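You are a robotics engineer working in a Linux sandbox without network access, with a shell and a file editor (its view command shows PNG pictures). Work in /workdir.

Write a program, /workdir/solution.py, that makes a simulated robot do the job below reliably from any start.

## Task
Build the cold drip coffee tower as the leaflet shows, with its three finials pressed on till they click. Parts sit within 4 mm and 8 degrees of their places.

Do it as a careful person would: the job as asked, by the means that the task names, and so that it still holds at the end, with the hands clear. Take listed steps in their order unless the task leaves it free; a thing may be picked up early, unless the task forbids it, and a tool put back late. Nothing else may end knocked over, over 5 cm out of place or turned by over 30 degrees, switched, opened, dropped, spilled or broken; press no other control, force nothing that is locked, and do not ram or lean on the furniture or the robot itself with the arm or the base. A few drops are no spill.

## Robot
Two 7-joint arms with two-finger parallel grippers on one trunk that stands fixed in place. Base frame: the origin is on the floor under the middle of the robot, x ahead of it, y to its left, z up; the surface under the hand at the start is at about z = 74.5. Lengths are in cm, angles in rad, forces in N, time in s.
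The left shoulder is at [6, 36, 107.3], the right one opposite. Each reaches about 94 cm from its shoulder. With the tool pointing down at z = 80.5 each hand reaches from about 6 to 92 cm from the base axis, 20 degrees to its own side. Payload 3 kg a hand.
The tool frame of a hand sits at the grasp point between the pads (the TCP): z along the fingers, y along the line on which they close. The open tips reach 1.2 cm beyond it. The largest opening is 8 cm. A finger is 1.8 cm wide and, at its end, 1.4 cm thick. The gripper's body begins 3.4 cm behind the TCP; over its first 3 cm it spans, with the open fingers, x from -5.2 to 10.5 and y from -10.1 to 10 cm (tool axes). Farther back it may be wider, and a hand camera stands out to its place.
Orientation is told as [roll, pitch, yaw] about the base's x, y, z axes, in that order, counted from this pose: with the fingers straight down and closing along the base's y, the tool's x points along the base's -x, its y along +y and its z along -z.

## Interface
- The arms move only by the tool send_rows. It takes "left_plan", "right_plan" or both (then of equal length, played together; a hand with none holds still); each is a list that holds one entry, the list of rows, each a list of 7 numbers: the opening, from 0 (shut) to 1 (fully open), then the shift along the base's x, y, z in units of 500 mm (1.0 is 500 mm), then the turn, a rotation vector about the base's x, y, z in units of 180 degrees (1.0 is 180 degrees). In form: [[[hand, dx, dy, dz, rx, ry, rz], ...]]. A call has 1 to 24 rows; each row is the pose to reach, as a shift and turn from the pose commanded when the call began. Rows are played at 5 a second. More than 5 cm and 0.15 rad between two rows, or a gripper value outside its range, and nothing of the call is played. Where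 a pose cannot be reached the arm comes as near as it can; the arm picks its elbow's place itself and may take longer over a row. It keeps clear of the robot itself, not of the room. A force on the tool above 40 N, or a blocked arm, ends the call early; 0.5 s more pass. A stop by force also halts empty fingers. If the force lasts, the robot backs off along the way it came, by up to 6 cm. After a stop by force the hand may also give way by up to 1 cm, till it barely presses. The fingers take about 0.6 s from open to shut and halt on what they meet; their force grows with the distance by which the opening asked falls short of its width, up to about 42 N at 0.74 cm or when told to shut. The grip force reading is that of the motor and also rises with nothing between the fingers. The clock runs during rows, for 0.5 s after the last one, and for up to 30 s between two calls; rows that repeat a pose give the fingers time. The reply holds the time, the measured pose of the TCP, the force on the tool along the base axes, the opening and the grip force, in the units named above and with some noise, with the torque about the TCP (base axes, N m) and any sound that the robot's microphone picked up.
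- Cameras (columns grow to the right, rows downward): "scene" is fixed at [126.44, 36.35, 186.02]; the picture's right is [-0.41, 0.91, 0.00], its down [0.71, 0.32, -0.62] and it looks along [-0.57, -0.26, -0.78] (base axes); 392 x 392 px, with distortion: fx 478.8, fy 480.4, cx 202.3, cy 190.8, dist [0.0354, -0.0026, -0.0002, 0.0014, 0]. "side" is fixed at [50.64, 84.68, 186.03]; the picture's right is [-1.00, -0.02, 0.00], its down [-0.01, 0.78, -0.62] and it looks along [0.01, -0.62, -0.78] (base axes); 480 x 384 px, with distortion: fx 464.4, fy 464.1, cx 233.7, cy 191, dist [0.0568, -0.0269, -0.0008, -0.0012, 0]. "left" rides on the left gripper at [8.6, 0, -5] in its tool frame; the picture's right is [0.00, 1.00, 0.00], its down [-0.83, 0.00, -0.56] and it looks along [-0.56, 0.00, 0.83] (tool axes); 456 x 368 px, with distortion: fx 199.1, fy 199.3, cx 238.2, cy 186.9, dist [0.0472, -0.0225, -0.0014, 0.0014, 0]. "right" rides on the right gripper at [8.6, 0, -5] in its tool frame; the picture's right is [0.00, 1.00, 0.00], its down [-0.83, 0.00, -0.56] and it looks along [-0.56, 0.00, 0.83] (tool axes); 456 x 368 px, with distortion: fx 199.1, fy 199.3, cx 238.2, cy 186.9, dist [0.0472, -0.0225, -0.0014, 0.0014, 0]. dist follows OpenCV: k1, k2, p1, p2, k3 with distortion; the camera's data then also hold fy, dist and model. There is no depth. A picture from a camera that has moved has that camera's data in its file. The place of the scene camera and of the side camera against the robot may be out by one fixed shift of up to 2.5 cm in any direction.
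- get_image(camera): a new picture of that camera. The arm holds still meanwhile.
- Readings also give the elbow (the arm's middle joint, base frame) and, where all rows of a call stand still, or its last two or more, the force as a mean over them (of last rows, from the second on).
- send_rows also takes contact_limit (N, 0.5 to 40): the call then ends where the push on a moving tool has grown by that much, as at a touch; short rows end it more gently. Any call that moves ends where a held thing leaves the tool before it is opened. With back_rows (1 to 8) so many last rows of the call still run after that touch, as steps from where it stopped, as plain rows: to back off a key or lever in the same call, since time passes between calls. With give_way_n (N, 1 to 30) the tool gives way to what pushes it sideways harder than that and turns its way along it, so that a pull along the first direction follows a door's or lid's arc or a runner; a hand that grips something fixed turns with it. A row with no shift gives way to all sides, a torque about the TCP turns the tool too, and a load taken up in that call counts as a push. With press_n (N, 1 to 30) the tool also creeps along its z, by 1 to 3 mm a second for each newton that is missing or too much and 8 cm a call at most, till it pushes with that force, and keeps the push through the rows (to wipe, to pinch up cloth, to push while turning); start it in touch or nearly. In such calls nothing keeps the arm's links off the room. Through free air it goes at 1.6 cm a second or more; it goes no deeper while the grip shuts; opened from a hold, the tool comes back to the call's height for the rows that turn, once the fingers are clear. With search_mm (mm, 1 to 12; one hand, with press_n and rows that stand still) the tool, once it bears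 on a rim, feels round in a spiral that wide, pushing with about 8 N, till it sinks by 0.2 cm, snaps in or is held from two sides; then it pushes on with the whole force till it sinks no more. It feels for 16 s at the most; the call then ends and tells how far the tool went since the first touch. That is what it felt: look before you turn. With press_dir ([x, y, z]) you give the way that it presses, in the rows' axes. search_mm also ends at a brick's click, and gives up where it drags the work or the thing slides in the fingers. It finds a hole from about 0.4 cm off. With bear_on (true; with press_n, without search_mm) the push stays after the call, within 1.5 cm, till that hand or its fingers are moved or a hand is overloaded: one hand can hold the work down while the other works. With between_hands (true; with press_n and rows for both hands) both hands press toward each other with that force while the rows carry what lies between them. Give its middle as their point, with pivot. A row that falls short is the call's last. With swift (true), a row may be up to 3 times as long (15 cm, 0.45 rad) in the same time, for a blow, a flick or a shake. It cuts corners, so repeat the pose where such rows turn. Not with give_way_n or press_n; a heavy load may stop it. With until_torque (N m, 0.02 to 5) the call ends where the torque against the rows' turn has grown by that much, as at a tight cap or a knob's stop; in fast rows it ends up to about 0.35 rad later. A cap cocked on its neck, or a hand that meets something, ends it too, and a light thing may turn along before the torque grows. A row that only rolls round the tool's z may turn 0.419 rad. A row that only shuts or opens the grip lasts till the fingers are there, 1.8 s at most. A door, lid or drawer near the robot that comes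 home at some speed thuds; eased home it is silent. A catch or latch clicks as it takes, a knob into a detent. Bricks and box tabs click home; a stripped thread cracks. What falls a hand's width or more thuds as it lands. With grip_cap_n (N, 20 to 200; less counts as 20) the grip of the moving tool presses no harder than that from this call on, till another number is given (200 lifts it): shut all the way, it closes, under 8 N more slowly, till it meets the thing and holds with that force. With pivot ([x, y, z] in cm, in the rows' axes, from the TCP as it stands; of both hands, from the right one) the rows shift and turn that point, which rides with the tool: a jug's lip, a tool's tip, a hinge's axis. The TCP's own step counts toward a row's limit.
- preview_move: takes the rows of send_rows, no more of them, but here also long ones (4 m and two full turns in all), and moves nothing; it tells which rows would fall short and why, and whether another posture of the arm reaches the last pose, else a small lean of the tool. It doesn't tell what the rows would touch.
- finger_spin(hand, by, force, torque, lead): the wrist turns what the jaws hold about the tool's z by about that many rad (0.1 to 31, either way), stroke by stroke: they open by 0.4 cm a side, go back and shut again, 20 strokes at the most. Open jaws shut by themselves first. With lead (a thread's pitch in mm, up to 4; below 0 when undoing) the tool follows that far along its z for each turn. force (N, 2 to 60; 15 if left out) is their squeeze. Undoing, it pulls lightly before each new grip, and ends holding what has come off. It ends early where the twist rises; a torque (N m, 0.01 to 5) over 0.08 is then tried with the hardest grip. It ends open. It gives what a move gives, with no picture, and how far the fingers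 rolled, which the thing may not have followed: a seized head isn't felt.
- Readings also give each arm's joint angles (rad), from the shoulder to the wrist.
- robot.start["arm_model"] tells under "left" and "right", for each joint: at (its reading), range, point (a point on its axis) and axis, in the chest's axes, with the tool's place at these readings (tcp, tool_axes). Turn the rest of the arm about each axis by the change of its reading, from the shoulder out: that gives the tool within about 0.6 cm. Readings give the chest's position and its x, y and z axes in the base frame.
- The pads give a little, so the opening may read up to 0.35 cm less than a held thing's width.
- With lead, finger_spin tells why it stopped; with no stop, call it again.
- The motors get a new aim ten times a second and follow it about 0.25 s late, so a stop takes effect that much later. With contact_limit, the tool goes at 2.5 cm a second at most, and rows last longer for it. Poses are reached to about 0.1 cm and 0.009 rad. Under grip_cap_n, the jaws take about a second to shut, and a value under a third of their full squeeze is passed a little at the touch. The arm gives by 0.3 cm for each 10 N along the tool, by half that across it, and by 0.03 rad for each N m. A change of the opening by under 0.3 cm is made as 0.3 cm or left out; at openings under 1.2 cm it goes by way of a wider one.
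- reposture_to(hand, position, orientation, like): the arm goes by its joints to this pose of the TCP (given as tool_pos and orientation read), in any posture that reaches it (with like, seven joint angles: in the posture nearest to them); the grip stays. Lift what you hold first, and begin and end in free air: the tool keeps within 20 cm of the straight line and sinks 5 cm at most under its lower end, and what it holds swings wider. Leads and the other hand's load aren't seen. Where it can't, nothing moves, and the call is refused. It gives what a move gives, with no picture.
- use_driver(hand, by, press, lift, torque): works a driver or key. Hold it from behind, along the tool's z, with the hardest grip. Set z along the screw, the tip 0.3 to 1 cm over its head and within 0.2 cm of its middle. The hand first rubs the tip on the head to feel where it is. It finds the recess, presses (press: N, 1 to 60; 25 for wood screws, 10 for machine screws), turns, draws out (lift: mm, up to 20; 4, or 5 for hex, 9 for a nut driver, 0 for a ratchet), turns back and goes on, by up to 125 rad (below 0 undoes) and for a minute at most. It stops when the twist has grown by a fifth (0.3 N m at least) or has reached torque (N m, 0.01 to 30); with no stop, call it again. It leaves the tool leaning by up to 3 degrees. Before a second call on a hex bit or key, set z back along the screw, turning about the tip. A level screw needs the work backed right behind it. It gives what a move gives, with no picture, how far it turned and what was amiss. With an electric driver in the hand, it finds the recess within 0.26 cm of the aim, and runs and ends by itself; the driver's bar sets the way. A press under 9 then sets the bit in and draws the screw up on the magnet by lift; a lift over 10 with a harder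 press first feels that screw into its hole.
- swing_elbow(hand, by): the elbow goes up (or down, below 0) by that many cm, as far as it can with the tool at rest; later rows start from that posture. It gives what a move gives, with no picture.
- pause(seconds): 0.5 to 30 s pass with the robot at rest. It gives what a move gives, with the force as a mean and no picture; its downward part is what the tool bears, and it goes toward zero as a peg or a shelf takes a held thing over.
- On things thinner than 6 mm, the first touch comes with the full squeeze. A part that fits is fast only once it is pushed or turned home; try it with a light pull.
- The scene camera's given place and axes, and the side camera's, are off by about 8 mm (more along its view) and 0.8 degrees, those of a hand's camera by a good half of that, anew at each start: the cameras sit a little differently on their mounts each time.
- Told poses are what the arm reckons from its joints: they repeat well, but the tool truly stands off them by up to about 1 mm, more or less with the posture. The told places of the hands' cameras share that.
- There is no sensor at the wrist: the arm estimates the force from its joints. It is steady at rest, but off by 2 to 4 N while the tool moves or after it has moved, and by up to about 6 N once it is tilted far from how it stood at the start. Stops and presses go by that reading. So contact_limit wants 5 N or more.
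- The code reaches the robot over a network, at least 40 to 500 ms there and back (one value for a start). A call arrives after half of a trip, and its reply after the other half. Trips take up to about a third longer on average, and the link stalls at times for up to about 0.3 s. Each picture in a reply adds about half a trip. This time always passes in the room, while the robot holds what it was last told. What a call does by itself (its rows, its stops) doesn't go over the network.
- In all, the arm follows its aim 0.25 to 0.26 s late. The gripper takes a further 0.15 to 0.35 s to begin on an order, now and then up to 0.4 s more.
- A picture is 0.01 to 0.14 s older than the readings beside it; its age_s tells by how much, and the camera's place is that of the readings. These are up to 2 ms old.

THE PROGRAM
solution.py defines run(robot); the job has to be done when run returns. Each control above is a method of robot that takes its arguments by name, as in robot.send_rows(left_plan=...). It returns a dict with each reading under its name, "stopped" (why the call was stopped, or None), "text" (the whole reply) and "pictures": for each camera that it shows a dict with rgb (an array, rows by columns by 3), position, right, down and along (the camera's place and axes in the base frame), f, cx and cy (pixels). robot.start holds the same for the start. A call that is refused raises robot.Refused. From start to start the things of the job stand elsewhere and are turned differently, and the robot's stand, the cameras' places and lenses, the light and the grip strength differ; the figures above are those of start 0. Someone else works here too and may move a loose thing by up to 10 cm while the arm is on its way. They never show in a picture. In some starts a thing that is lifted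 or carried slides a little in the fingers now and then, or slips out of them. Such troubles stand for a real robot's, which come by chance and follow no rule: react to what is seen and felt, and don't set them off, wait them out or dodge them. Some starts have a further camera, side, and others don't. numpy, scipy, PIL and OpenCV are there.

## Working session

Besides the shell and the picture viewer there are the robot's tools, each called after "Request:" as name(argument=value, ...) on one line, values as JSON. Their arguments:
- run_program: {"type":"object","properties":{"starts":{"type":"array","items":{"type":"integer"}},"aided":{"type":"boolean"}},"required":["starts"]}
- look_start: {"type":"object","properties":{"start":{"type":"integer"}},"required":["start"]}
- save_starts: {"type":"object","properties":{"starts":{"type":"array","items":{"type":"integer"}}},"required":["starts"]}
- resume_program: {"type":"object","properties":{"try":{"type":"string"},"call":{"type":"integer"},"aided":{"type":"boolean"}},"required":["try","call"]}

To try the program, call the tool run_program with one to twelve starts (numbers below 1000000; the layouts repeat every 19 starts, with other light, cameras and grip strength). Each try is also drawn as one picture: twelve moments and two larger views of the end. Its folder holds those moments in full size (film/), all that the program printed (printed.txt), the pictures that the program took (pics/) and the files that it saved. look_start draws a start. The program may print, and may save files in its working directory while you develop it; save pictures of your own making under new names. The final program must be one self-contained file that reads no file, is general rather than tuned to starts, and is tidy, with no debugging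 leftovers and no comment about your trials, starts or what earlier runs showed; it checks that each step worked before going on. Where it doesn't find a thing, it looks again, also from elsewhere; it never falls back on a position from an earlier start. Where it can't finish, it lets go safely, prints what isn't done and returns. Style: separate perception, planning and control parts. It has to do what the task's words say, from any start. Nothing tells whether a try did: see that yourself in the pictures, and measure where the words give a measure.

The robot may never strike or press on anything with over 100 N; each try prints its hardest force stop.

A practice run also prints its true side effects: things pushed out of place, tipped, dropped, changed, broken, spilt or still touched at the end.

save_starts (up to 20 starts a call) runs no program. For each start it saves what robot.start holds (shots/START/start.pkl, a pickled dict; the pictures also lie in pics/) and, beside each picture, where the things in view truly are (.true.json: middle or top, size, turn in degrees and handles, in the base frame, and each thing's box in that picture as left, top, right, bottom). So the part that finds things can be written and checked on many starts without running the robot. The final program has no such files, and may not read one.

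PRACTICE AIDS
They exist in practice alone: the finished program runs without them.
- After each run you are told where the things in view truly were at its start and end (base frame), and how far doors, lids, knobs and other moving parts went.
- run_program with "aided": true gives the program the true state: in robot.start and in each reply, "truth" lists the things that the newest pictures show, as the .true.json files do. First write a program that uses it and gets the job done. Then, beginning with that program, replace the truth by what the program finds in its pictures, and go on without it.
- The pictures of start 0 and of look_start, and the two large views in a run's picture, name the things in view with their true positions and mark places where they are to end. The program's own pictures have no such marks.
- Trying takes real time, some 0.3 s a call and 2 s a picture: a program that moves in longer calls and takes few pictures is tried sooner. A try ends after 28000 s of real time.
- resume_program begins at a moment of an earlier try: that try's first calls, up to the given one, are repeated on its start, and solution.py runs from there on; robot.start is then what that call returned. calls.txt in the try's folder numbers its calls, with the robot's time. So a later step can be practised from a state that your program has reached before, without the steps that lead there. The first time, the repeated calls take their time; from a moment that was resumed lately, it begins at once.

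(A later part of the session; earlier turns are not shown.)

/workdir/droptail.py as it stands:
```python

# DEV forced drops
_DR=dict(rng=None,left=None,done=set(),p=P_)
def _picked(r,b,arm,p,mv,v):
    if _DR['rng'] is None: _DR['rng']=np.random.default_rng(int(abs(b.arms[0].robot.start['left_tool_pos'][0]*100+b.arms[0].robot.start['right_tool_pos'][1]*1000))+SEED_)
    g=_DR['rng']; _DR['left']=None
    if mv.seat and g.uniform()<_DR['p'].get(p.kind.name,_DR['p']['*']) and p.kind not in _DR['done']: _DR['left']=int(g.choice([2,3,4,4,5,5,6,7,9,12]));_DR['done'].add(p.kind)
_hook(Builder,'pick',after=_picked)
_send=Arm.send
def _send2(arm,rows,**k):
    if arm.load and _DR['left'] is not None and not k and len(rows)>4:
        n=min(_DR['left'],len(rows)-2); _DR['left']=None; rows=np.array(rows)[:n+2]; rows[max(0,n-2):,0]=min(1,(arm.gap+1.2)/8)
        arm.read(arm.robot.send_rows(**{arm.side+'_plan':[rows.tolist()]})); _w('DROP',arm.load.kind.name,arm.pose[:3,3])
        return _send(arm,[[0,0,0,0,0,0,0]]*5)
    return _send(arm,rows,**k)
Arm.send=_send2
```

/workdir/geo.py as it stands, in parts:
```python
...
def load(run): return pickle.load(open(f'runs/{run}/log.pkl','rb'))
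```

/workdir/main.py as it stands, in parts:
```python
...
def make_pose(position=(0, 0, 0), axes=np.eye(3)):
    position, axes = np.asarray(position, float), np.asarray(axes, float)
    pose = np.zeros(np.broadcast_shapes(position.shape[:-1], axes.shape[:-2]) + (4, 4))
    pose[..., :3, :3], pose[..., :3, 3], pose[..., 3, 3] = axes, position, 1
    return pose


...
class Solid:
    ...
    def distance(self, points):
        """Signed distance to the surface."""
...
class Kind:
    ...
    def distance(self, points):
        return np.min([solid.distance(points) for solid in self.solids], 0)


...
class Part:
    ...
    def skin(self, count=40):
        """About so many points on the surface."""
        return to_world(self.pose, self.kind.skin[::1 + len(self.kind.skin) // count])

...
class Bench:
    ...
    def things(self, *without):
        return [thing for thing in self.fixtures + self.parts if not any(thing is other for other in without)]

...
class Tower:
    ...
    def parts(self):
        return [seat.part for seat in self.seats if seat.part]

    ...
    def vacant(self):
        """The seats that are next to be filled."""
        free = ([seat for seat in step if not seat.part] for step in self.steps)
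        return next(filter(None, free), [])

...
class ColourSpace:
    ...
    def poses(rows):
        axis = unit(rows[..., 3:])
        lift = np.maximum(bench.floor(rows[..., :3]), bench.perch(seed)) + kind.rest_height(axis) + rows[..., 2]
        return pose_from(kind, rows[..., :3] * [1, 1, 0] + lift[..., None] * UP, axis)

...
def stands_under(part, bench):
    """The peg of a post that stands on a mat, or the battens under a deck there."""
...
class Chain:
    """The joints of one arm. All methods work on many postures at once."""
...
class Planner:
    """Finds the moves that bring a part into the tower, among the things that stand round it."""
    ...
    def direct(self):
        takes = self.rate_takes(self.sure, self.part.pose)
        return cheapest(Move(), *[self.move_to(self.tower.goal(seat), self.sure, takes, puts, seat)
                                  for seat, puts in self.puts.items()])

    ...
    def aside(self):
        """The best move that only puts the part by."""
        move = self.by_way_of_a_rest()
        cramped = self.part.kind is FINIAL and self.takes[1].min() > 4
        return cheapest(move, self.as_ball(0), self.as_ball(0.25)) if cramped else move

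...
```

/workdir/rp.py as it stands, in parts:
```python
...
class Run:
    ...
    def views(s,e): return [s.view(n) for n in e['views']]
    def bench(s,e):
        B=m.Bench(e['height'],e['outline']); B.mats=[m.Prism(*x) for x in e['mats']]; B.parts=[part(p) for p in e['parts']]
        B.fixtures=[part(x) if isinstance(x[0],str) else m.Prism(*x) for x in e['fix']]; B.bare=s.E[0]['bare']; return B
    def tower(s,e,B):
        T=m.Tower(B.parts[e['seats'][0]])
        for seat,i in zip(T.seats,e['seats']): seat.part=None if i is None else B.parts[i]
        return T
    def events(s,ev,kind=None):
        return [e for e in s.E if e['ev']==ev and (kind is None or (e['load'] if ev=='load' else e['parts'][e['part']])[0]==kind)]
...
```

```bash
cd /workdir; n=$(grep -n "DROP deck" runs/033_start78/dev.txt | head -1 | cut -d: -f1); sed -n "$((n-3)),$((n+75))p" runs/033_start78/dev.txt | grep -v elbow | cut -c1-190
```

```text
356s c259 p73   tower True 0.62 ['[62.74  5.15 83.03] err[ 0.04 -0.05  0.03] t0.0/0 s0.56']
358s c261 p74   load [ 0.   -0.01 -0.01] [-0.04  0.09  0.05] s0.69
358s c261 p74   tower True 0.66 ['[62.74  5.15 83.  ] err[ 0.04 -0.05  0.  ] t0.0/0 s0.56']
360s c262 p74 DROP deck h2.9 [ 0.71 -0.68  0.  ] [59.42 -0.19 90.41] err[ 0.82 -0.79 -0.09] t0.0/0 s0.00 dyaw-0.3
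366s c267 p74 MISHAP the deck slipped out of the right hand
376s c278 p77 INSEAT deck 3 NONE
385s c290 p81 search_near deck ['[57.73 35.11 77.19] err[-0.07 -0.09  0.09] t0.2/0 s0.80 dyaw-0.3']
482s c371 p105 INSEAT deck 3 NONE
482s c371 p105 search_table {'deck': 1}
482s c371 p105 BLOCKER deck None
494s c379 p107 inspect deck 2 [57.76 35.13 77.18] err[-0.04 -0.07  0.08] t0.0/0 s0.79 dyaw-0.3 moved 0.0
497s c383 p108   confirm [57.77 35.14 77.17] err[-0.03 -0.06  0.07] t0.0/0 s0.79 dyaw-0.3
497s c383 p108 PICK deck left c2.9 seat lean 0 slant 0
499s c385 p109   confirm [57.77 35.14 77.18] err[-0.03 -0.06  0.08] t0.0/0 s0.79 dyaw-0.3
503s c387 p109   gap 5.75 q [-0.21  0.44  0.14  2.23 -0.14  0.48 -0.5 ]
518s c397 p112   load [-0.08  0.01 -0.01] [ 0.09  0.07 -0.49] s0.68
518s c397 p112   tower False 0.29 ['[62.74  5.15 83.  ] err[ 0.04 -0.05 -0.1 ] t0.0/0 s0.56']
535s c409 p116 FINDTOWER True [58.49  0.43 76.31] err[-0.11 -0.07  0.01] t0.0/0 s0.67 dyaw-0.6
547s c418 p119   load [-0.   -0.01  0.  ] [-0.06 -0.02 -0.2 ] s0.68
547s c418 p119   tower False 0.28 ['[62.56  5.09 83.01] err[-0.14 -0.11 -0.09] t0.0/0 s0.56']
564s c430 p123 FINDTOWER True [58.48  0.44 76.35] err[-0.12 -0.06  0.05] t0.0/0 s0.67 dyaw-0.6
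576s c439 p126   load [-0.  0.  0.] [0.04 0.01 0.22] s0.67
576s c439 p126   tower False 0.28 ['[62.55  5.1  83.05] err[-0.15 -0.1  -0.05] t0.0/0 s0.56']
594s c451 p130 FINDTOWER True [58.44  0.44 76.37] err[-0.16 -0.06  0.07] t0.0/0 s0.67 dyaw-0.5
594s c451 p130 MISHAP the deck does not go in
598s c453 p131   load [ 0.    0.   -0.01] [-0.01  0.1  -0.13] s0.74
598s c453 p131 PUTBACK False
618s c460 p132   load [-0.   -0.01  0.01] [ 0.03 -0.15 -0.15] s0.72
620s c462 p133   load [ 0.  0. -0.] [-0.04  0.08  0.08] s0.67
621s c463 p133   over [82.95 51.05 76.73] err[-0.25  0.05  0.23] t0.0/0 s0.67 dyaw0.1 lean 0
623s c464 p133     send_rows stopped in row 9 (left hand): the force on the tool changed by as much as was asked; the c [] [78.32, 50.93, 75.75] [-0.8, 1.6, 0.8] 5.75
623s c464 p133   left 0.09
626s c466 p133 PUTBY deck [82.96 51.01 75.59] [-0.   -0.01  1.  ]
630s c468 p133 BLOCKER deck None
637s c474 p135 inspect deck 2 [82.99 50.98 74.98] err[-0.11 -0.02  0.08] t0.0/0 s0.79 dyaw0.1 moved 0.6
639s c477 p136   confirm [82.99 50.99 74.99] err[-0.11 -0.01  0.09] t0.0/0 s0.79 dyaw0.1
639s c477 p136 PICK deck left c5.2 seat lean 0 slant 0
641s c479 p137   confirm [82.98 51.   75.  ] err[-0.12 -0.    0.1 ] t0.0/0 s0.79 dyaw0.1
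645s c481 p137   gap 5.75 q [-0.34  0.95  0.19  1.33 -0.2   0.88  1.47]
663s c491 p140   load [-0.06  0.07  0.02] [-0.12  0.15 -0.27] s0.74
663s c491 p140   tower False 0.29 ['[62.51  5.11 83.07] err[-0.19 -0.09 -0.03] t0.0/0 s0.56']
679s c503 p144 FINDTOWER False [58.44  0.44 76.37] err[-0.16 -0.06  0.07] t0.0/0 s0.67 dyaw-0.5
679s c503 p144 MISHAP the tower is not where it was
682s c505 p145   load [ 0.   -0.   -0.01] [0.02 0.09 0.11] s0.75
682s c505 p145 PUTBACK False
701s c512 p146   load [0.   0.   0.01] [ 0.03 -0.13 -0.11] s0.74
703s c514 p147   load [-0.  0.  0.] [-0.04  0.02 -0.01] s0.71
704s c515 p147   over [82.98 51.01 76.73] err[-0.12  0.01  0.23] t0.0/0 s0.71 dyaw-0.0 lean 0
707s c516 p147   left -0.51
710s c518 p147 PUTBY deck [83.05 50.96 74.98] [ 0. -0.  1.]
714s c520 p147 BLOCKER deck None
720s c526 p149 inspect deck 2 [83.08 50.89 74.98] err[-0.12 -0.01  0.08] t0.0/0 s0.68 dyaw-0.2 moved 0.1
722s c529 p150   confirm [83.08 50.89 74.99] err[-0.12 -0.01  0.09] t0.0/0 s0.68 dyaw-0.2
722s c529 p150 PICK deck left c6.0 seat lean 0 slant 0
724s c531 p151   confirm [83.08 50.89 75.  ] err[-0.12 -0.01  0.1 ] t0.0/0 s0.68 dyaw-0.1
729s c533 p151   gap 5.75 q [-0.29  0.95  0.12  1.33 -0.13  0.87 -1.71]
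745s c543 p154   load [-0.07 -0.01 -0.01] [0.16 0.   0.44] s0.70
745s c543 p154   tower False 0.26 ['[62.51  5.11 83.07] err[-0.19 -0.09 -0.03] t0.0/0 s0.56']
761s c555 p158 FINDTOWER False [58.44  0.44 76.37] err[-0.16 -0.06  0.07] t0.0/0 s0.67 dyaw-0.5
761s c555 p158 MISHAP the tower is not where it was
765s c557 p159   load [-0.  0. -0.] [-0.05  0.02  0.03] s0.72
765s c557 p159 PUTBACK False
785s c564 p160   load [ 0.   -0.   -0.01] [-0.01  0.05 -0.11] s0.75
787s c566 p161   load [ 0.01 -0.    0.  ] [ 0.06  0.03 -0.  ] s0.70
788s c567 p161   over [83.   50.93 77.26] err[-0.1  -0.17  0.06] t0.0/0 s0.70 dyaw-0.4 lean 0
790s c568 p161   left -0.61
793s c570 p161 PUTBY deck [83.   51.04 75.49] [-0. -0.  1.]
797s c572 p161 BLOCKER deck None
803s c578 p163 inspect deck 2 [82.97 51.13 74.99] err[-0.13  0.03  0.09] t0.0/0 s0.83 dyaw-0.3 moved 0.5
805s c581 p164   confirm [82.97 51.13 74.99] err[-0.13  0.03  0.09] t0.0/0 s0.83 dyaw-0.3
805s c581 p164 PICK deck left c8.5 seat lean 0 slant 0
808s c583 p165   confirm [82.97 51.13 74.99] err[-0.13  0.03  0.09] t0.0/0 s0.83 dyaw-0.3
812s c585 p165   gap 5.75 q [-0.45  0.99  0.34  1.31 -0.36  0.91  1.53]
830s c596 p168   load [-0.06  0.04 -0.09] [ 0.17  0.31 -0.58] s0.73
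830s c596 p168   tower False 0.29 ['[62.51  5.11 83.07] err[-0.19 -0.09 -0.03] t0.0/0 s0.56']
```

```bash
cd /workdir && n=$(grep -n "DROP short" runs/033_start81/dev.txt | head -1 | cut -d: -f1); sed -n "$((n-1)),$((n+60))p" runs/033_start81/dev.txt | grep -v elbow | cut -c1-190; grep -A4 "DROP short" runs/033_start77/dev.txt | cut -c1-190
```

```text
354s c228 p64   tower True 0.62 ['[50.54  9.87 76.34] err[-0.16 -0.03  0.04] t0.0/0 s0.69 dyaw0.2']
355s c229 p64 DROP short post h2.2 [ 0.44 -0.24  0.  ] [52.63  3.64 85.29] err[ 0.33 -0.26  0.09] t0.0/0 s0.00
362s c234 p64 MISHAP the short post slipped out of the left hand
374s c245 p67 INSEAT short post 3 NONE
386s c257 p71 search_near short post ['[62.77 36.95 81.9 ] err[-0.23 -0.05  0.1 ] t0.2/0 s0.68', '[62.79 32.45 81.89] err[-0.21 -0.05  0.09] t0.1/0 s0.57', '[56.92 -4.14 75.57] err[-0.18  0.
386s c257 p71 BLOCKER short post carafe
397s c266 p74   tower True 0.62 []
405s c270 p75   confirm [50.49  9.86 80.55] err[-0.21  0.06  0.05] t0.0/0 s0.50
405s c270 p75 PICK carafe left c3.2 rest lean 0 slant 0
409s c272 p76   confirm [50.49  9.86 80.55] err[-0.21  0.06  0.05] t0.0/0 s0.50
414s c274 p76   gap 5.82 q [ 0.01  0.33  0.49  2.33 -0.3   0.54 -1.62]
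423s c278 p77   load [0. 0. 0.] [-0. -0. -0.] s0.64
426s c280 p78   load [0. 0. 0.] [-0. -0. -0.] s0.67
427s c281 p78   over [40.01 59.96 79.49] err[-0.19 -0.04  0.09] t0.0/0 s0.67 lean 0
429s c282 p78     send_rows stopped in row 8 (left hand): the force on the tool changed by as much as was asked; the c [] [40.17, 60.02, 79.07] [1.1, -1.5, 0.0] 5.82
429s c282 p78   left 0.05
433s c284 p78 PUTBY carafe [40.05 59.96 78.35] [0. 0. 1.]
433s c284 p78 BLOCKER short post None
444s c293 p81 inspect short post 3 [56.95 -4.16 75.5 ] err[-0.15  0.04  0.  ] t90.0/90 s0.55 moved 0.1
444s c293 p81 MISHAP no grip was found for the short post
444s c293 p81 BLOCKER short post None
455s c302 p84 inspect short post 3 [56.96 -4.13 75.48] err[-0.14  0.07 -0.02] t90.0/90 s0.58 moved 0.0
455s c302 p84 MISHAP no grip was found for the short post
460s c304 p84 BLOCKER short post None
472s c313 p87 inspect short post 3 [56.95 -4.15 75.51] err[-0.15  0.05  0.01] t90.0/90 s0.56 moved 0.0
472s c313 p87 MISHAP no grip was found for the short post
477s c315 p87 BLOCKER short post None
488s c324 p90 inspect short post 3 [56.95 -4.14 75.53] err[-0.15  0.06  0.03] t90.0/90 s0.56 moved 0.0
488s c324 p90 MISHAP no grip was found for the short post
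495s c326 p90 BLOCKER carafe None
503s c335 p93 inspect carafe 3 [40.04 60.02 78.34] err[-0.16  0.02  0.04] t0.0/0 s0.48 moved 0.1
508s c338 p94   confirm [40.04 60.01 78.35] err[-0.16  0.01  0.05] t0.0/0 s0.48
508s c338 p94 PICK carafe left c2.4 seat lean 0 slant 0
512s c340 p95   confirm [40.04 60.01 78.36] err[-0.16  0.01  0.06] t0.0/0 s0.48
516s c342 p95   gap 5.94 q [-0.29  0.15 -0.29  2.66  0.14  0.33 -1.51]
533s c352 p98   load [0. 0. 0.] [-0. -0. -0.] s0.64
533s c352 p98   tower True 0.65 ['[50.53  9.88 76.36] err[-0.17 -0.02  0.06] t0.0/0 s0.69 dyaw0.2']
536s c354 p99   load [0. 0. 0.] [-0. -0. -0.] s0.67
536s c354 p99   tower True 0.63 ['[50.53  9.87 76.35] err[-0.17 -0.03  0.05] t0.0/0 s0.69 dyaw0.2']
537s c355 p99   over [50.47  9.86 81.71] err[-0.23 -0.04  0.01] t0.0/0 s0.67 lean 0
540s c356 p99     send_rows stopped in row 8 (left hand): the force on the tool changed by as much as was asked; the c [] [50.67, 9.89, 81.2] [-0.2, -0.6, -0.1] 5.94
540s c356 p99   left 0.05
546s c362 p101 SEATED carafe [50.53  9.87 80.5 ] err[-0.17  0.07 -0.  ] t0.0/0 s0.62 cpu 97
546s c362 p101 BLOCKER short post None
559s c371 p104 inspect short post 3 [56.96 -4.15 75.5 ] err[-0.14  0.05 -0.  ] t90.0/90 s0.54 moved 0.0
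559s c371 p104 MISHAP no grip was found for the short post
559s c371 p104 BLOCKER short post None
573s c380 p107 inspect short post 3 [56.98 -4.13 75.51] err[-0.12  0.07  0.01] t90.0/90 s0.57 moved 0.0
573s c380 p107 MISHAP no grip was found for the short post
581s c382 p107 BLOCKER short post None
594s c391 p110 inspect short post 3 [56.96 -4.14 75.51] err[-0.14  0.06  0.01] t90.0/90 s0.62 moved 0.0
594s c391 p110 MISHAP no grip was found for the short post
601s c393 p110 BLOCKER short post None
614s c402 p113 inspect short post 3 [56.94 -4.14 75.52] err[-0.16  0.06  0.02] t90.0/90 s0.55 moved 0.0
614s c402 p113 MISHAP no grip was found for the short post
623s c404 p113 BLOCKER short post None
633s c410 p115 inspect short post 2 [62.85 32.45 81.89] err[-0.15 -0.05  0.09] t0.0/0 s0.73 moved 0.1
640s c414 p116   confirm [62.84 32.46 81.88] err[-0.16 -0.04  0.08] t0.0/0 s0.73
640s c414 p116 PICK short post left c1.9 seat lean 0 slant 0
644s c416 p117   confirm [62.83 32.46 81.87] err[-0.17 -0.04  0.07] t0.0/0 s0.73
648s c418 p117   gap 2.0 q [ 0.4   0.34 -0.34  2.14  0.17  0.69 -1.63]
664s c428 p120   load [0. 0. 0.] [ 0. -0. -0.] s0.73
213s c154 p44 DROP short post h2.2 [-0.65 -0.86  0.  ] [52.04  8.51 85.34] err[-0.86 -0.99  0.14] t0.0/0 s0.00
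217s c157 p44     send_rows  ['heard: thud'] [52.22, 8.54, 94.69] [0.7, 1.1, -0.8] 3.6
219s c159 p44 MISHAP the short post slipped out of the left hand
230s c170 p47 INSEAT short post 3 NONE
240s c182 p51 search_near short post ['[69.34 31.37 81.87] err[-0.26 -0.13  0.07] t0.0/0 s0.68', '[69.39 26.87 81.89] err[-0.21 -0.13  0.09] t0.2/0 s0.63']
```

```bash
cd /workdir && grep -E "BLOCKER|PICK|PUTBY|SEATED|MISHAP" runs/033_start81/dev.txt | sed -n '28,90p' | cut -c1-110 | awk '{$2="";$3="";print}' | sed 's/MISHAP no grip was found for the short post/NOGRIP/' | tr '\n' ';'; cat > t75.py <<'EOF'
from rp import *
R=Run('033_start81')
es=[e for e in R.events('inspect','SHORT_POST') if e['views'][0]>=78]
e=es[0]; B=R.bench(e); p=B.parts[e['part']]
print(p.centre,p.axis)
for q in B.things(p)+B.stands:
    if isinstance(q,m.Part):
        d=q.distance(p.skin(200)).min()
        if d<14: print(q.kind.name,q.centre,round(d,1))
cv2.imwrite('v/p81.png',np.hstack([np.ascontiguousarray(v.rgb[...,::-1]) for v in R.views(e)]))
EOF
OMP_NUM_THREADS=1 python t75.py; ls t4*.py t5*.py | head -30; grep -l "Planner" t*.py
```

```text
594s   NOGRIP;601s   BLOCKER short post None;614s   NOGRIP;623s   BLOCKER short post None;640s   PICK short post left c1.9 seat lean 0 slant 0;682s   SEATED short post [52.15 3.88 83.09] err[-0.25 -0.02 0.09] t0.0/0 s0.63 cpu 128;682s   BLOCKER short post None;698s   NOGRIP;698s   BLOCKER short post None;710s   NOGRIP;719s   BLOCKER short post None;732s   NOGRIP;741s   BLOCKER short post None;753s   NOGRIP;759s   BLOCKER short post None;771s   NOGRIP;778s   BLOCKER short post None;790s   NOGRIP;798s   BLOCKER short post None;811s   PICK short post left c1.9 seat lean 0 slant 0;852s   SEATED short post [54.87 14.24 83.06] err[-0.13 -0.06 0.06] t0.0/0 s0.70 cpu 158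;852s   BLOCKER short post None;864s   NOGRIP;864s   BLOCKER short post None;875s   NOGRIP;884s   BLOCKER short post None;896s   NOGRIP;903s   BLOCKER short post None;914s   NOGRIP;922s   BLOCKER short post None;935s   NOGRIP;944s   BLOCKER short post None;956s   NOGRIP;964s   BLOCKER short post None;976s   NOGRIP;[56.92 -4.14 75.57] [ 0.98 -0.19 -0.  ]
deck [ 46.73 -24.18  77.05] 13.1
base [50.54  9.88 76.39] 3.1
long post [ 63.59 -17.89  82.41] 11.3
long post [63.96 -8.87 82.49] 2.4
long post [ 63.84 -13.39  82.37] 6.8
lid [ 55.41 -10.96  76.76] 2.9
finial [ 43.36 -12.79  76.6 ] 10.6
t4.py
t40.py
t41.py
t42.py
t43.py
t44.py
t45.py
t46.py
t47.py
t48.py
t49.py
t5.py
t50.py
t51.py
t52.py
t53.py
t54.py
t55.py
t56.py
t57.py
t58.py
t17.py
t18.py
t24.py
t37.py
t43.py
t44.py
t48.py
t49.py
t61.py
```

View /workdir/v/p81.png

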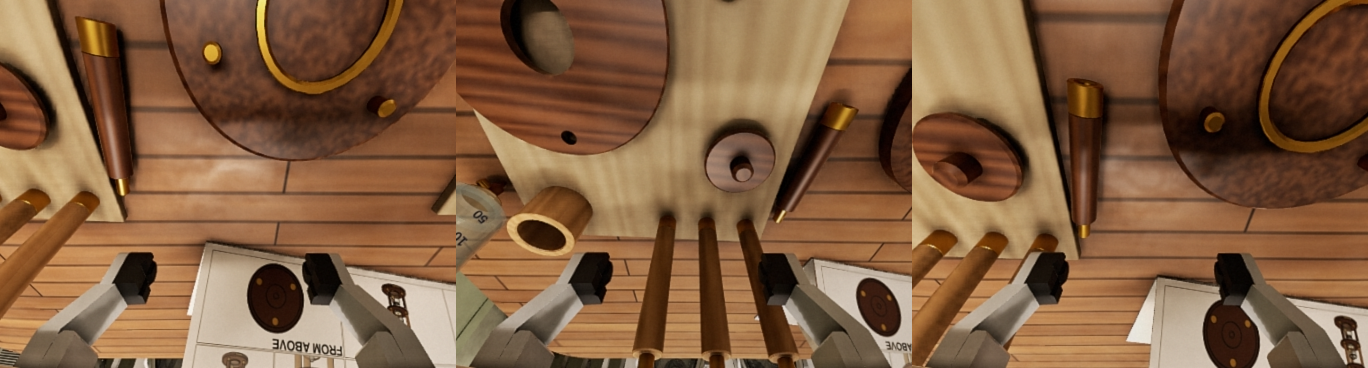

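```bash
cd /workdir && sed -n 1,25p t61.py; cat >> t75.py <<'EOF'
import glob
st=pickle.load(open(sorted(glob.glob('shots/*/start.pkl'))[0],'rb'))
chest=m.make_pose(st["chest position"], np.transpose(st["chest axes"]))
chains=[m.Chain(st['arm_model'][s],chest) for s in('left','right')]
for e in (es[0],es[5],es[-1]):
    B=R.bench(e); p=B.parts[e['part']]; T=R.tower(e,B)
    B.stands=[s for q in R.bench(R.E[0]).parts for s in m.stands_under(q,B)]
    P=m.Planner(p,T.vacant(),T,B,chains,[0,0],[])
    tools,costs=P.takes
    print(p.centre,np.isfinite(costs).sum())
    for a,g,s in np.argwhere(np.isfinite(costs))[:12]:
        print(' arm',a,'grip h',P.all.poses[g][:3,3],'tool z',tools[g,s][:3,2],'y',tools[g,s][:3,1],'c%.1f'%costs[a,g,s])
    print(P.direct().cost,P.aside().cost)
EOF
OMP_NUM_THREADS=1 python t75.py; sed -n 1,59p src/i_clear.py
```

```text
from rp import *
R=Run('028_start55'); e=R.events('load')[-1]; B=R.bench(e); T=R.tower(e,B); v=R.views(e)[-1]; l=part(e['load'])
import pickle
S=pickle.load(open('shots/0/start.pkl','rb'))
class Rb: start=S
arms=[m.Arm(Rb,s) for s in('left','right')]; a=arms[1]; a.load=l; a.pose=v.tool; a.gap=v.gap
P=m.Planner(a.held(),[],T,B,[x.chain for x in arms],[0,0],[])
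for spot in P.free_spots(3,a.chain):
    for pose,_,_ in P.rest_poses(spot):
        print(spot,[len(m.placements(a,m.shifted(pose,h*m.UP),B)) for h in(0,.3,.6,1,1.5)])
print([(g[:3,3],len(m.placements(a,g,B))) for g in P.refuges(a.chain,m.make_pose([56.5,-29.2,76.7]))])
[56.92 -4.14 75.57] [ 0.98 -0.19 -0.  ]
deck [ 46.73 -24.18  77.05] 13.1
base [50.54  9.88 76.39] 3.1
long post [ 63.59 -17.89  82.41] 11.3
long post [63.96 -8.87 82.49] 2.4
long post [ 63.84 -13.39  82.37] 6.8
lid [ 55.41 -10.96  76.76] 2.9
finial [ 43.36 -12.79  76.6 ] 10.6
[56.92 -4.14 75.57] 4
 arm 0 grip h [-0.7   0.    2.62] tool z [-0.05 -0.25 -0.97] y [ 0.18  0.95 -0.26] c20.9
 arm 0 grip h [0.7  0.   2.62] tool z [-0.05 -0.25 -0.97] y [-0.18 -0.95  0.26] c21.2
 arm 1 grip h [-0.7   0.    2.62] tool z [-0.05 -0.25 -0.97] y [ 0.18  0.95 -0.26] c20.7
 arm 1 grip h [0.7  0.   2.62] tool z [-0.05 -0.25 -0.97] y [-0.18 -0.95  0.26] c20.8
inf 30.6584383448822
[56.96 -4.15 75.5 ] 0
inf inf
[56.96 -4.15 75.47] 0
inf inf
# ---- Keeping clear -------------------------------------------------------------------

FAR = 3.0  # gaps wider than this are all the same


def spheres(xs, ys, depths, radius):
    """A block of spheres in the tool's frame: x, y, z and radius. Depths count back from the TCP."""
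    return lattice(xs, ys, -np.array(depths), [radius]).reshape(-1, 4)


HAND_BODY = np.concatenate([
    spheres([-1.0, 1.0], np.linspace(-9.3, 9.3, 12), [4.4], 1.35),  # palm
    spheres([-1.1, 1.1], np.linspace(-8.3, 8.3, 6), [7.8], 2.6),
    spheres([0.0], [-8.5, 8.5], [11.0], 3.6),  # cable
    spheres([-3.9], [-2.4, 0, 2.4], [5.4, 7.0], 1.8),  # box opposite the camera
    spheres([9.0], [-0.9, 0.9], [6.5], 2.5),  # camera
    spheres([5.5], [0.0], [8.2], 2.0),
    spheres([0.0], [0.0], [12.5, 15.5], 5.0),  # flange
    spheres([0.0], [-5.5, 5.5], [13.0], 4.3),
    spheres([0.0], [0.0], [20.7], 6.5),
])
# The forearm bulges to one side of the wrist: how far back, how far aside, radius.
FOREARM = np.array([(0, 0, 7), (0, 7.5, 7), (8, 6.5, 7), (16, 3, 7.5), (25, 0, 7.5)])


def finger_spheres(gap):
    return np.concatenate([block for side in (-1, 1) for block in (
        spheres([-0.7, 0, 0.7], side * (gap / 2 + np.array([0.2, 1.25])), [-1.0, -0.3, 0.4], 0.3),
        spheres([0.0], side * (gap / 2 + np.array([0.95, 1.3])), [1.3], 0.95),
        spheres([0.0], side * (gap / 2 + np.array([0.95, 1.8])), [2.6], 0.95))])


def hand_spheres(gap, load=None):
    """The hand at an opening, and the part in it."""
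    blocks = [HAND_BODY, finger_spheres(gap)]
    if load:
        blocks.append(np.pad(load.skin(90), ((0, 0), (0, 1))))
    return np.concatenate(blocks)


def gaps_to(points, radii, things, table_z):
    """For each set of spheres, its gap to the table and to each thing."""
    points, radii = points.astype(np.float32), np.asarray(radii, np.float32)
    radii = np.broadcast_to(radii, points.shape[:2])
    low, high = (points - radii[..., None]).min(1), (points + radii[..., None]).max(1)
    gaps = np.full((len(points), 1 + len(things)), FAR)
    gaps[:, 0] = low[:, 2] - table_z
    for k, thing in enumerate(things, 1):
        near = np.linalg.norm(np.clip(thing.centre, low, high) - thing.centre, axis=1) < thing.reach + FAR
        if near.any():
            gaps[near, k] = (thing.distance(points[near]) - radii[near]).min(1)
    return np.minimum(gaps, FAR)


def hand_gaps(tools, hand, things, table_z):
    """For each pose of the tool, the hand's gap to the table and to each thing."""
    return gaps_to(to_world(tools, hand[..., :3]), hand[..., 3], things, table_z)
```

```bash
cd /workdir && ls && wc -l src/*.py && cat mk.py && ls runs | tail -20
```

```text
__pycache__
ba.py
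cache
cam.py
dev.py
devtail.py
droptail.py
e40.py
e41.py
e42.py
e43.py
e44.py
e45.py
e46.py
e47.py
e48.py
e49.py
e50.py
e51.py
e52.py
e53.py
e54.py
e55.py
e56.py
e57.py
e58.py
e59.py
e60.py
e61.py
e62.py
e63.py
e64.py
e65.py
e66.py
e67.py
ed.py
explib.py
fusstail.py
geo.py
lay.py
lg.sh
main.py
main_old.py
mk.py
mounts.pkl
o1.txt
o2.txt
ph.py
pics
prof.py
rp.py
runs
seattail.py
sheet.py
shots
show.py
solution.py
src
src_013
src_014
src_024
src_027b
src_029
src_031
src_old
start0
t1.py
t10.py
t11.py
t12.py
t13.py
t14.py
t15.py
t16.py
t17.py
t18.py
t19.py
t2.py
t20.py
t21.py
t22.py
t23.py
t24.py
t25.py
t26.py
t27.py
t28.py
t29.py
t3.py
t30.py
t31.py
t32.py
t33.py
t34.py
t35.py
t36.py
t37.py
t38.py
t39.py
t4.py
t40.py
t41.py
t42.py
t43.py
t44.py
t45.py
t46.py
t47.py
t48.py
t49.py
t5.py
t50.py
t51.py
t52.py
t53.py
t54.py
t55.py
t56.py
t57.py
t58.py
t6.py
t60.py
t61.py
t62.py
t63.py
t64.py
t65.py
t66.py
t67.py
t68.py
t69.py
t7.py
t70.py
t71.py
t72.py
t73.py
t74.py
t75.py
t8.py
t9.py
u1.py
u2.py
u3.py
u4.py
u5.py
u6.py
unused.py
up.py
v
xp.py
xp2.py
xtail.py
   100 src/a_head.py
   331 src/b_kit.py
   157 src/c_cam.py
   155 src/d_fit.py
   119 src/e_col.py
   463 src/f_find.py
   196 src/g_track.py
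    96 src/h_kin.py
   165 src/i_clear.py
   269 src/j_plan.py
   128 src/k_arm.py
   641 src/l_build.py
  2820 total
import glob,sys
s=''.join(open(f).read() for f in sorted(glob.glob('/workdir/src/*.py')))
open('/workdir/main.py','w').write(s)
if 'dev' in sys.argv: open('/workdir/solution.py','w').write(s+open('/workdir/devtail.py').read())
if 'final' in sys.argv: open('/workdir/solution.py','w').write(s)
if 'drop' in sys.argv: open('/workdir/solution.py','w').write(s+open('/workdir/devtail.py').read()+open('/workdir/droptail.py').read().replace('P_)',sys.argv[2]+')').replace('SEED_',sys.argv[3]))
if 'fuss' in sys.argv: open('/workdir/solution.py','w').write(s+open('/workdir/devtail.py').read()+open('/workdir/fusstail.py').read().replace('P_',sys.argv[2]).replace('SEED_',sys.argv[3]))
if 'seat' in sys.argv: open('/workdir/solution.py','w').write(s+open('/workdir/devtail.py').read()+open('/workdir/seattail.py').read().replace('P_:',sys.argv[2]+':').replace('SEED_',sys.argv[3]))
031_start106
031_start107
031_start108
031_start109
031_start110
031_start111
032_start69
032_start70
032_start71
032_start72
032_start73
032_start74
033_start75
033_start76
033_start77
033_start78
033_start79
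033_start80
033_start81
033_start82
```

```bash
cd /workdir && cat src/g_track.py
```

```text
# ---- Following known parts -----------------------------------------------------------

LEAST_SHARE = 0.36  # of a contour that lies on edges where the part is truly there
SEATED_SCORE = 0.38  # an empty seat has edges too, so a part in it has to show more plainly than elsewhere


def levelled(part, views, things):
    """A part that stands or lies nearly flat does so exactly; fits what is then left free."""
    kind, axis = part.kind, part.axis
    flat = max((UP, unit(axis * [1, 1, 0])), key=lambda other: other @ axis)
    if angle_between(flat, axis) > max(0.05, 0.3 / kind.reach):
        return part
    axes = swing(axis, flat) @ part.pose[:3, :3]
    pose = make_pose(part.centre - axes @ kind.middle, axes)
    stiffness = spring(0.2, [1e-4, 1e-4, 0.05])
    return Part(kind, fit_parts([Part(kind, pose)], views, things, stiffness)[0] @ pose, part.score)


def find_again(part, views, bench):
    """The part as close views show it near where it was taken to be, or None."""
    kind, things, keen = part.kind, bench.things(part), not part.kind.keyed and bench.perch(part.centre) > 0
    evidence = Evidence(views, bench, things, keen)
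    if kind is FINIAL:
        candidates = [finial_near(part.centre, evidence, bench, things)]
    else:
        candidates = [examine(kind, pose, evidence, bench, things) for pose in variants(kind, part.pose)]
    if max(other.score for other in candidates) < SURE_SCORE:
        reach = kind.reach + 11
        low, high = part.centre[:2] - reach, part.centre[:2] + reach
        candidates += find_parts({kind: 1}, views, bench, things, low, high, keen=keen)
    best = max(candidates, key=score_of)
    return levelled(best, views, things) if best.score > LEAST_SCORE else None


def find_in_seat(seat, goal, views, bench):
    """The part that the views show in a seat or caught just above it, or None."""
    kind, things = seat.kind, bench.things()
    if kind is STONE:  # through the glass it shows by its edges, but not in its own colour
        screens = bench.things(seat.supports[0].part)
        motion, share = fit_parts([Part(kind, goal)], views, screens, spring([0.2, 0.2, 0.1], 0.03))
        best = Part(kind, motion @ goal, share)
    else:
        leaning = shifted(goal, 0.35 * UP) @ make_pose(axes=turn(0.45 * heading(np.arange(6) * np.pi / 3)))
        poses = np.r_[shifted(goal, np.linspace(0, seat.entry * UP, 3)), leaning[:6 * (not kind.keyed)]]
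        evidence = Evidence(views, bench, things, keen=True)
        best = max((examine(kind, pose, evidence, bench, things) for pose in poses), key=score_of)
    return best if best.score > SEATED_SCORE else None


def is_gone(part, views, bench):
    """Whether the views show bare table or mat where the part should be, and not its edges."""
    kind, bare = part.kind, []
    chosen = np.flatnonzero(kind.colours < SHADE)[::max(1, len(kind.skin) // 120)]
    points, normals = to_world(part.pose, kind.skin[chosen]), kind.normals[chosen] @ part.pose[:3, :3].T
    for view in views:
        pixels = view.project(points)
        shows = view.shows(pixels) & ((unit(view.eye - points) * normals).sum(1) > 0.5)
        shows &= np.linalg.norm(view.eye - points, axis=1) < 45
        shows[shows] = ~hidden(points[shows], view.eye, bench.things() + load_of(view))
        bare.append(sample(colour_image(view, bench.height), pixels[shows])[:, [TABLE, MAT]].sum(1) / 255)
    bare = np.concatenate(bare)
    if len(bare) < len(chosen) / 3 or bare.mean() < 0.6:
        return False
    return fit_parts([part], views, bench.things(part), spring(0.1, 0.01))[1] < LEAST_SHARE


def squared_up(load):
    """Closing jaws bring a part's axis into the plane midway between them."""
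    if load.kind is DECK:
        origin = load.pose[:3, 3] * [0.5, 1, 1]
        return Part(DECK, make_pose(origin, swing(load.axis, unit(load.axis * [1, 0, 1])) @ load.pose[:3, :3]))
    held_at = -load.pose[:3, 3] @ load.axis
    axes = swing(load.axis, unit(load.axis * [1, 0, 1])) @ load.pose[:3, :3]
    return Part(load.kind, make_pose((load.pose[:3, 3] + held_at * load.axis) * [1, 0, 1] - held_at * axes[:, 2], axes))


def is_pinched(load, gap):
    """Whether a part in the tool's frame is as wide between the pads as they are apart."""
    pads = lattice([-0.7, 0, 0.7], [-gap / 2, gap / 2], np.linspace(-0.6, 1.1, 6)).reshape(-1, 3)
    return abs(load.distance(pads).min()) < 0.3


def load_share(load, views, things):
    """How much of a held part's contour lies on edges. Its rings count extra, as only they show a slide."""
    likeness, on_ring = [np.zeros(1)], [np.ones(1, bool)]
    for view in views:
        points, tangents = visible_contour([load], view.tool, view, things)
        if len(points):
            _, offsets, strengths = find_edges(view, to_world(view.tool, points), tangents @ view.tool[:3, :3].T, 2)
            likeness.append((strengths * np.exp(-0.5 * (offsets / FINE[-1]) ** 2)).max(1))
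            on_ring.append(np.abs(tangents @ load.axis) < 0.1)
    likeness, on_ring = np.concatenate(likeness), np.concatenate(on_ring)
    return float(likeness.mean() + likeness[on_ring].mean()) / 2


def load_near(start, views, things, shifts, turns, blurs=COARSE_TO_FINE):
    """Fits a part in the hand from a guess, which may be off by so much along and about the tool's axes."""
    stiffness = spring(shifts, turns, -start.centre)
    motion, _ = fit_parts([start], views, things, stiffness, blurs, [view.tool for view in views])
    part = Part(start.kind, motion @ start.pose)
    return replace(part, score=load_share(part, views, things))


def fit_held_deck(load, view, things):
    """How a deck sits in the hand. Held by one side, it may sink or rise between the pads, and tilt either way."""
    def fitted(pose):
        return load_near(Part(DECK, pose), [view], things, [0.15, 0.15, 0.1], [0.01, 0.02, 0.03])

    kept = fitted(load.pose)
    if kept.score > 0.62:
        return kept
    tilts = turn(lattice([-0.06, 0, 0.06], [-0.07, 0, 0.07], [0]).reshape(-1, 3))
    moves = make_pose(np.outer(np.arange(-0.8, 0.9, 0.4), UP)[:, None], tilts).reshape(-1, 4, 4)
    best = fitted(max(map(fitted, moves @ load.pose), key=score_of).pose)
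    return best if best.score > kept.score + 0.06 else kept


def fit_load(load, views, things, first_down):
    """How a part sits in the hand: as before, unless the newest views plainly show that it has swung, or slid
    along the fingers or down. First down is the way down, in the tool's axes, when the part was taken."""
    if load.kind is DECK:
        return fit_held_deck(load, views[-1], things)
    gap = views[-1].gap
    views = [view for view in views[-3:] if abs(view.gap - gap) < 0.3]
    best = replace(load, score=load_near(load, views, things, [0.03, 0.03, 0.05], 0.003, FINE).score)
    merit = best.score * is_pinched(load, gap)
    if merit > 0.65:
        return best
    ways, may_swing = [UP], load.kind is not FINIAL
    for down in (first_down, -views[-1].tool[2, :3]):
        ways += [down] * bool(max(down @ way for way in ways) < 0.96)
    poses = [shifted(load.pose, length * way) for way in ways for length in np.arange(-0.4, 3.3, 0.4)]
    poses += [make_pose(axes=turn(angle * EY)) @ load.pose for angle in np.arange(-0.44, 0.5, 0.125) if may_swing]
    moved = [load_near(guess, views, things, [0.03, 0.02, 0.3], [0.003, 0.08 if may_swing else 0.003, 0.003])
             for guess in (Part(load.kind, pose) for pose in poses) if is_pinched(guess, gap)]
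    options = [(merit, best)]
    sight = unit(CAMERA_IN_TOOL[:3, 3])  # a shift along the camera's line to the fingers hardly shows
    for part in (part for part in moved if is_pinched(part, gap)):
        plain = np.linalg.norm(np.cross(part.centre - load.centre, sight)) > 0.22
        doubt = 0.22 / len(views) + 0.06 * (angle_between(part.axis, load.axis) > 0.05)
        options.append((part.score - doubt, part) if plain else (part.score - 0.1, best))
    return max(options, key=operator.itemgetter(0))[1]


def fit_tower(tower, guides, views, bench):
    """Corrects the tower as a whole, then the parts that will guide the next one. Tells whether it is there."""
    parts = tower.parts()
    stiffness = spring([0.5, 0.5, 0.05], [1e-4, 1e-4, 0.03])
    motion, share = fit_parts(parts, views, bench.things(*parts), stiffness)
    if share < LEAST_SHARE:
        return False
    for part in parts:
        part.pose = motion @ part.pose
    for guide in [seat.part for seat in guides if seat.part and seat is not tower.foot]:
        stiffness = spring([0.04, 0.04, 0.01], 1e-4)
        guide.pose = fit_parts([guide], views, bench.things(guide), stiffness, FINE)[0] @ guide.pose
    return True


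def find_tower(tower, views, bench):
    """Looks for a tower that has been moved as a whole. Tells whether it was found."""
    parts, foot = tower.parts(), tower.foot.part.pose
    things = bench.things(*parts)
    evidence = Evidence(views, bench, things)
    disc = np.concatenate([part.skin(200) for part in parts if part.kind.keyed]) - foot[:3, 3]
    beside = 10.5 * heading(np.arange(40) * np.pi / 20)

    def score(places):
        on, off = (evidence.at(np.pad(places, ((0, 0), (0, 1)))[:, None] + foot[:3, 3] + points)
                   for points in (disc, beside))
        return on[..., [BOARD, DARK]].sum(-1).mean(1) - on[..., TABLE].mean(1) + 0.5 * off[..., TABLE].mean(1)

    place, _ = evolve(score, lattice(*[np.arange(-14.0, 15, 2)] * 2).reshape(-1, 2), 1.0, keep=6, children=8)
    fits = []
    for spin in spun(np.arange(-1.0, 1.1, 0.125)):
        guess = shifted(foot, np.r_[place, 0]) @ spin @ inverse(foot)
        moved = [Part(part.kind, guess @ part.pose) for part in parts]
        motion, share = fit_parts(moved, views, things, spring([0.6, 0.6, 0.05], [1e-4, 1e-4, 0.08]))
        fits.append((share, motion @ guess))
    share, motion = max(fits, key=lambda fit: fit[0])
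    for part in parts if share > LEAST_SHARE else []:
        part.pose = motion @ part.pose
    return share > LEAST_SHARE


def guide_points(tower, seat):
    """Points on what the next part has to meet, to aim the camera at."""
    ring = heading(np.arange(12) * np.pi / 6)
    bottom = tower.goal(seat)[:3, 3]
    if seat.kind is DECK:
        tips = [guide.part.pose[:3, 3] + guide.kind.height * UP for guide in seat.supports]
        return np.concatenate([tip + 0.3 * ring[::3] for tip in tips])
    radius = min(seat.kind.radius, 3.0)
    return np.r_[bottom + seat.entry * UP + 0.5 * radius * ring[::2], bottom + seat.entry * UP + radius * ring]
```

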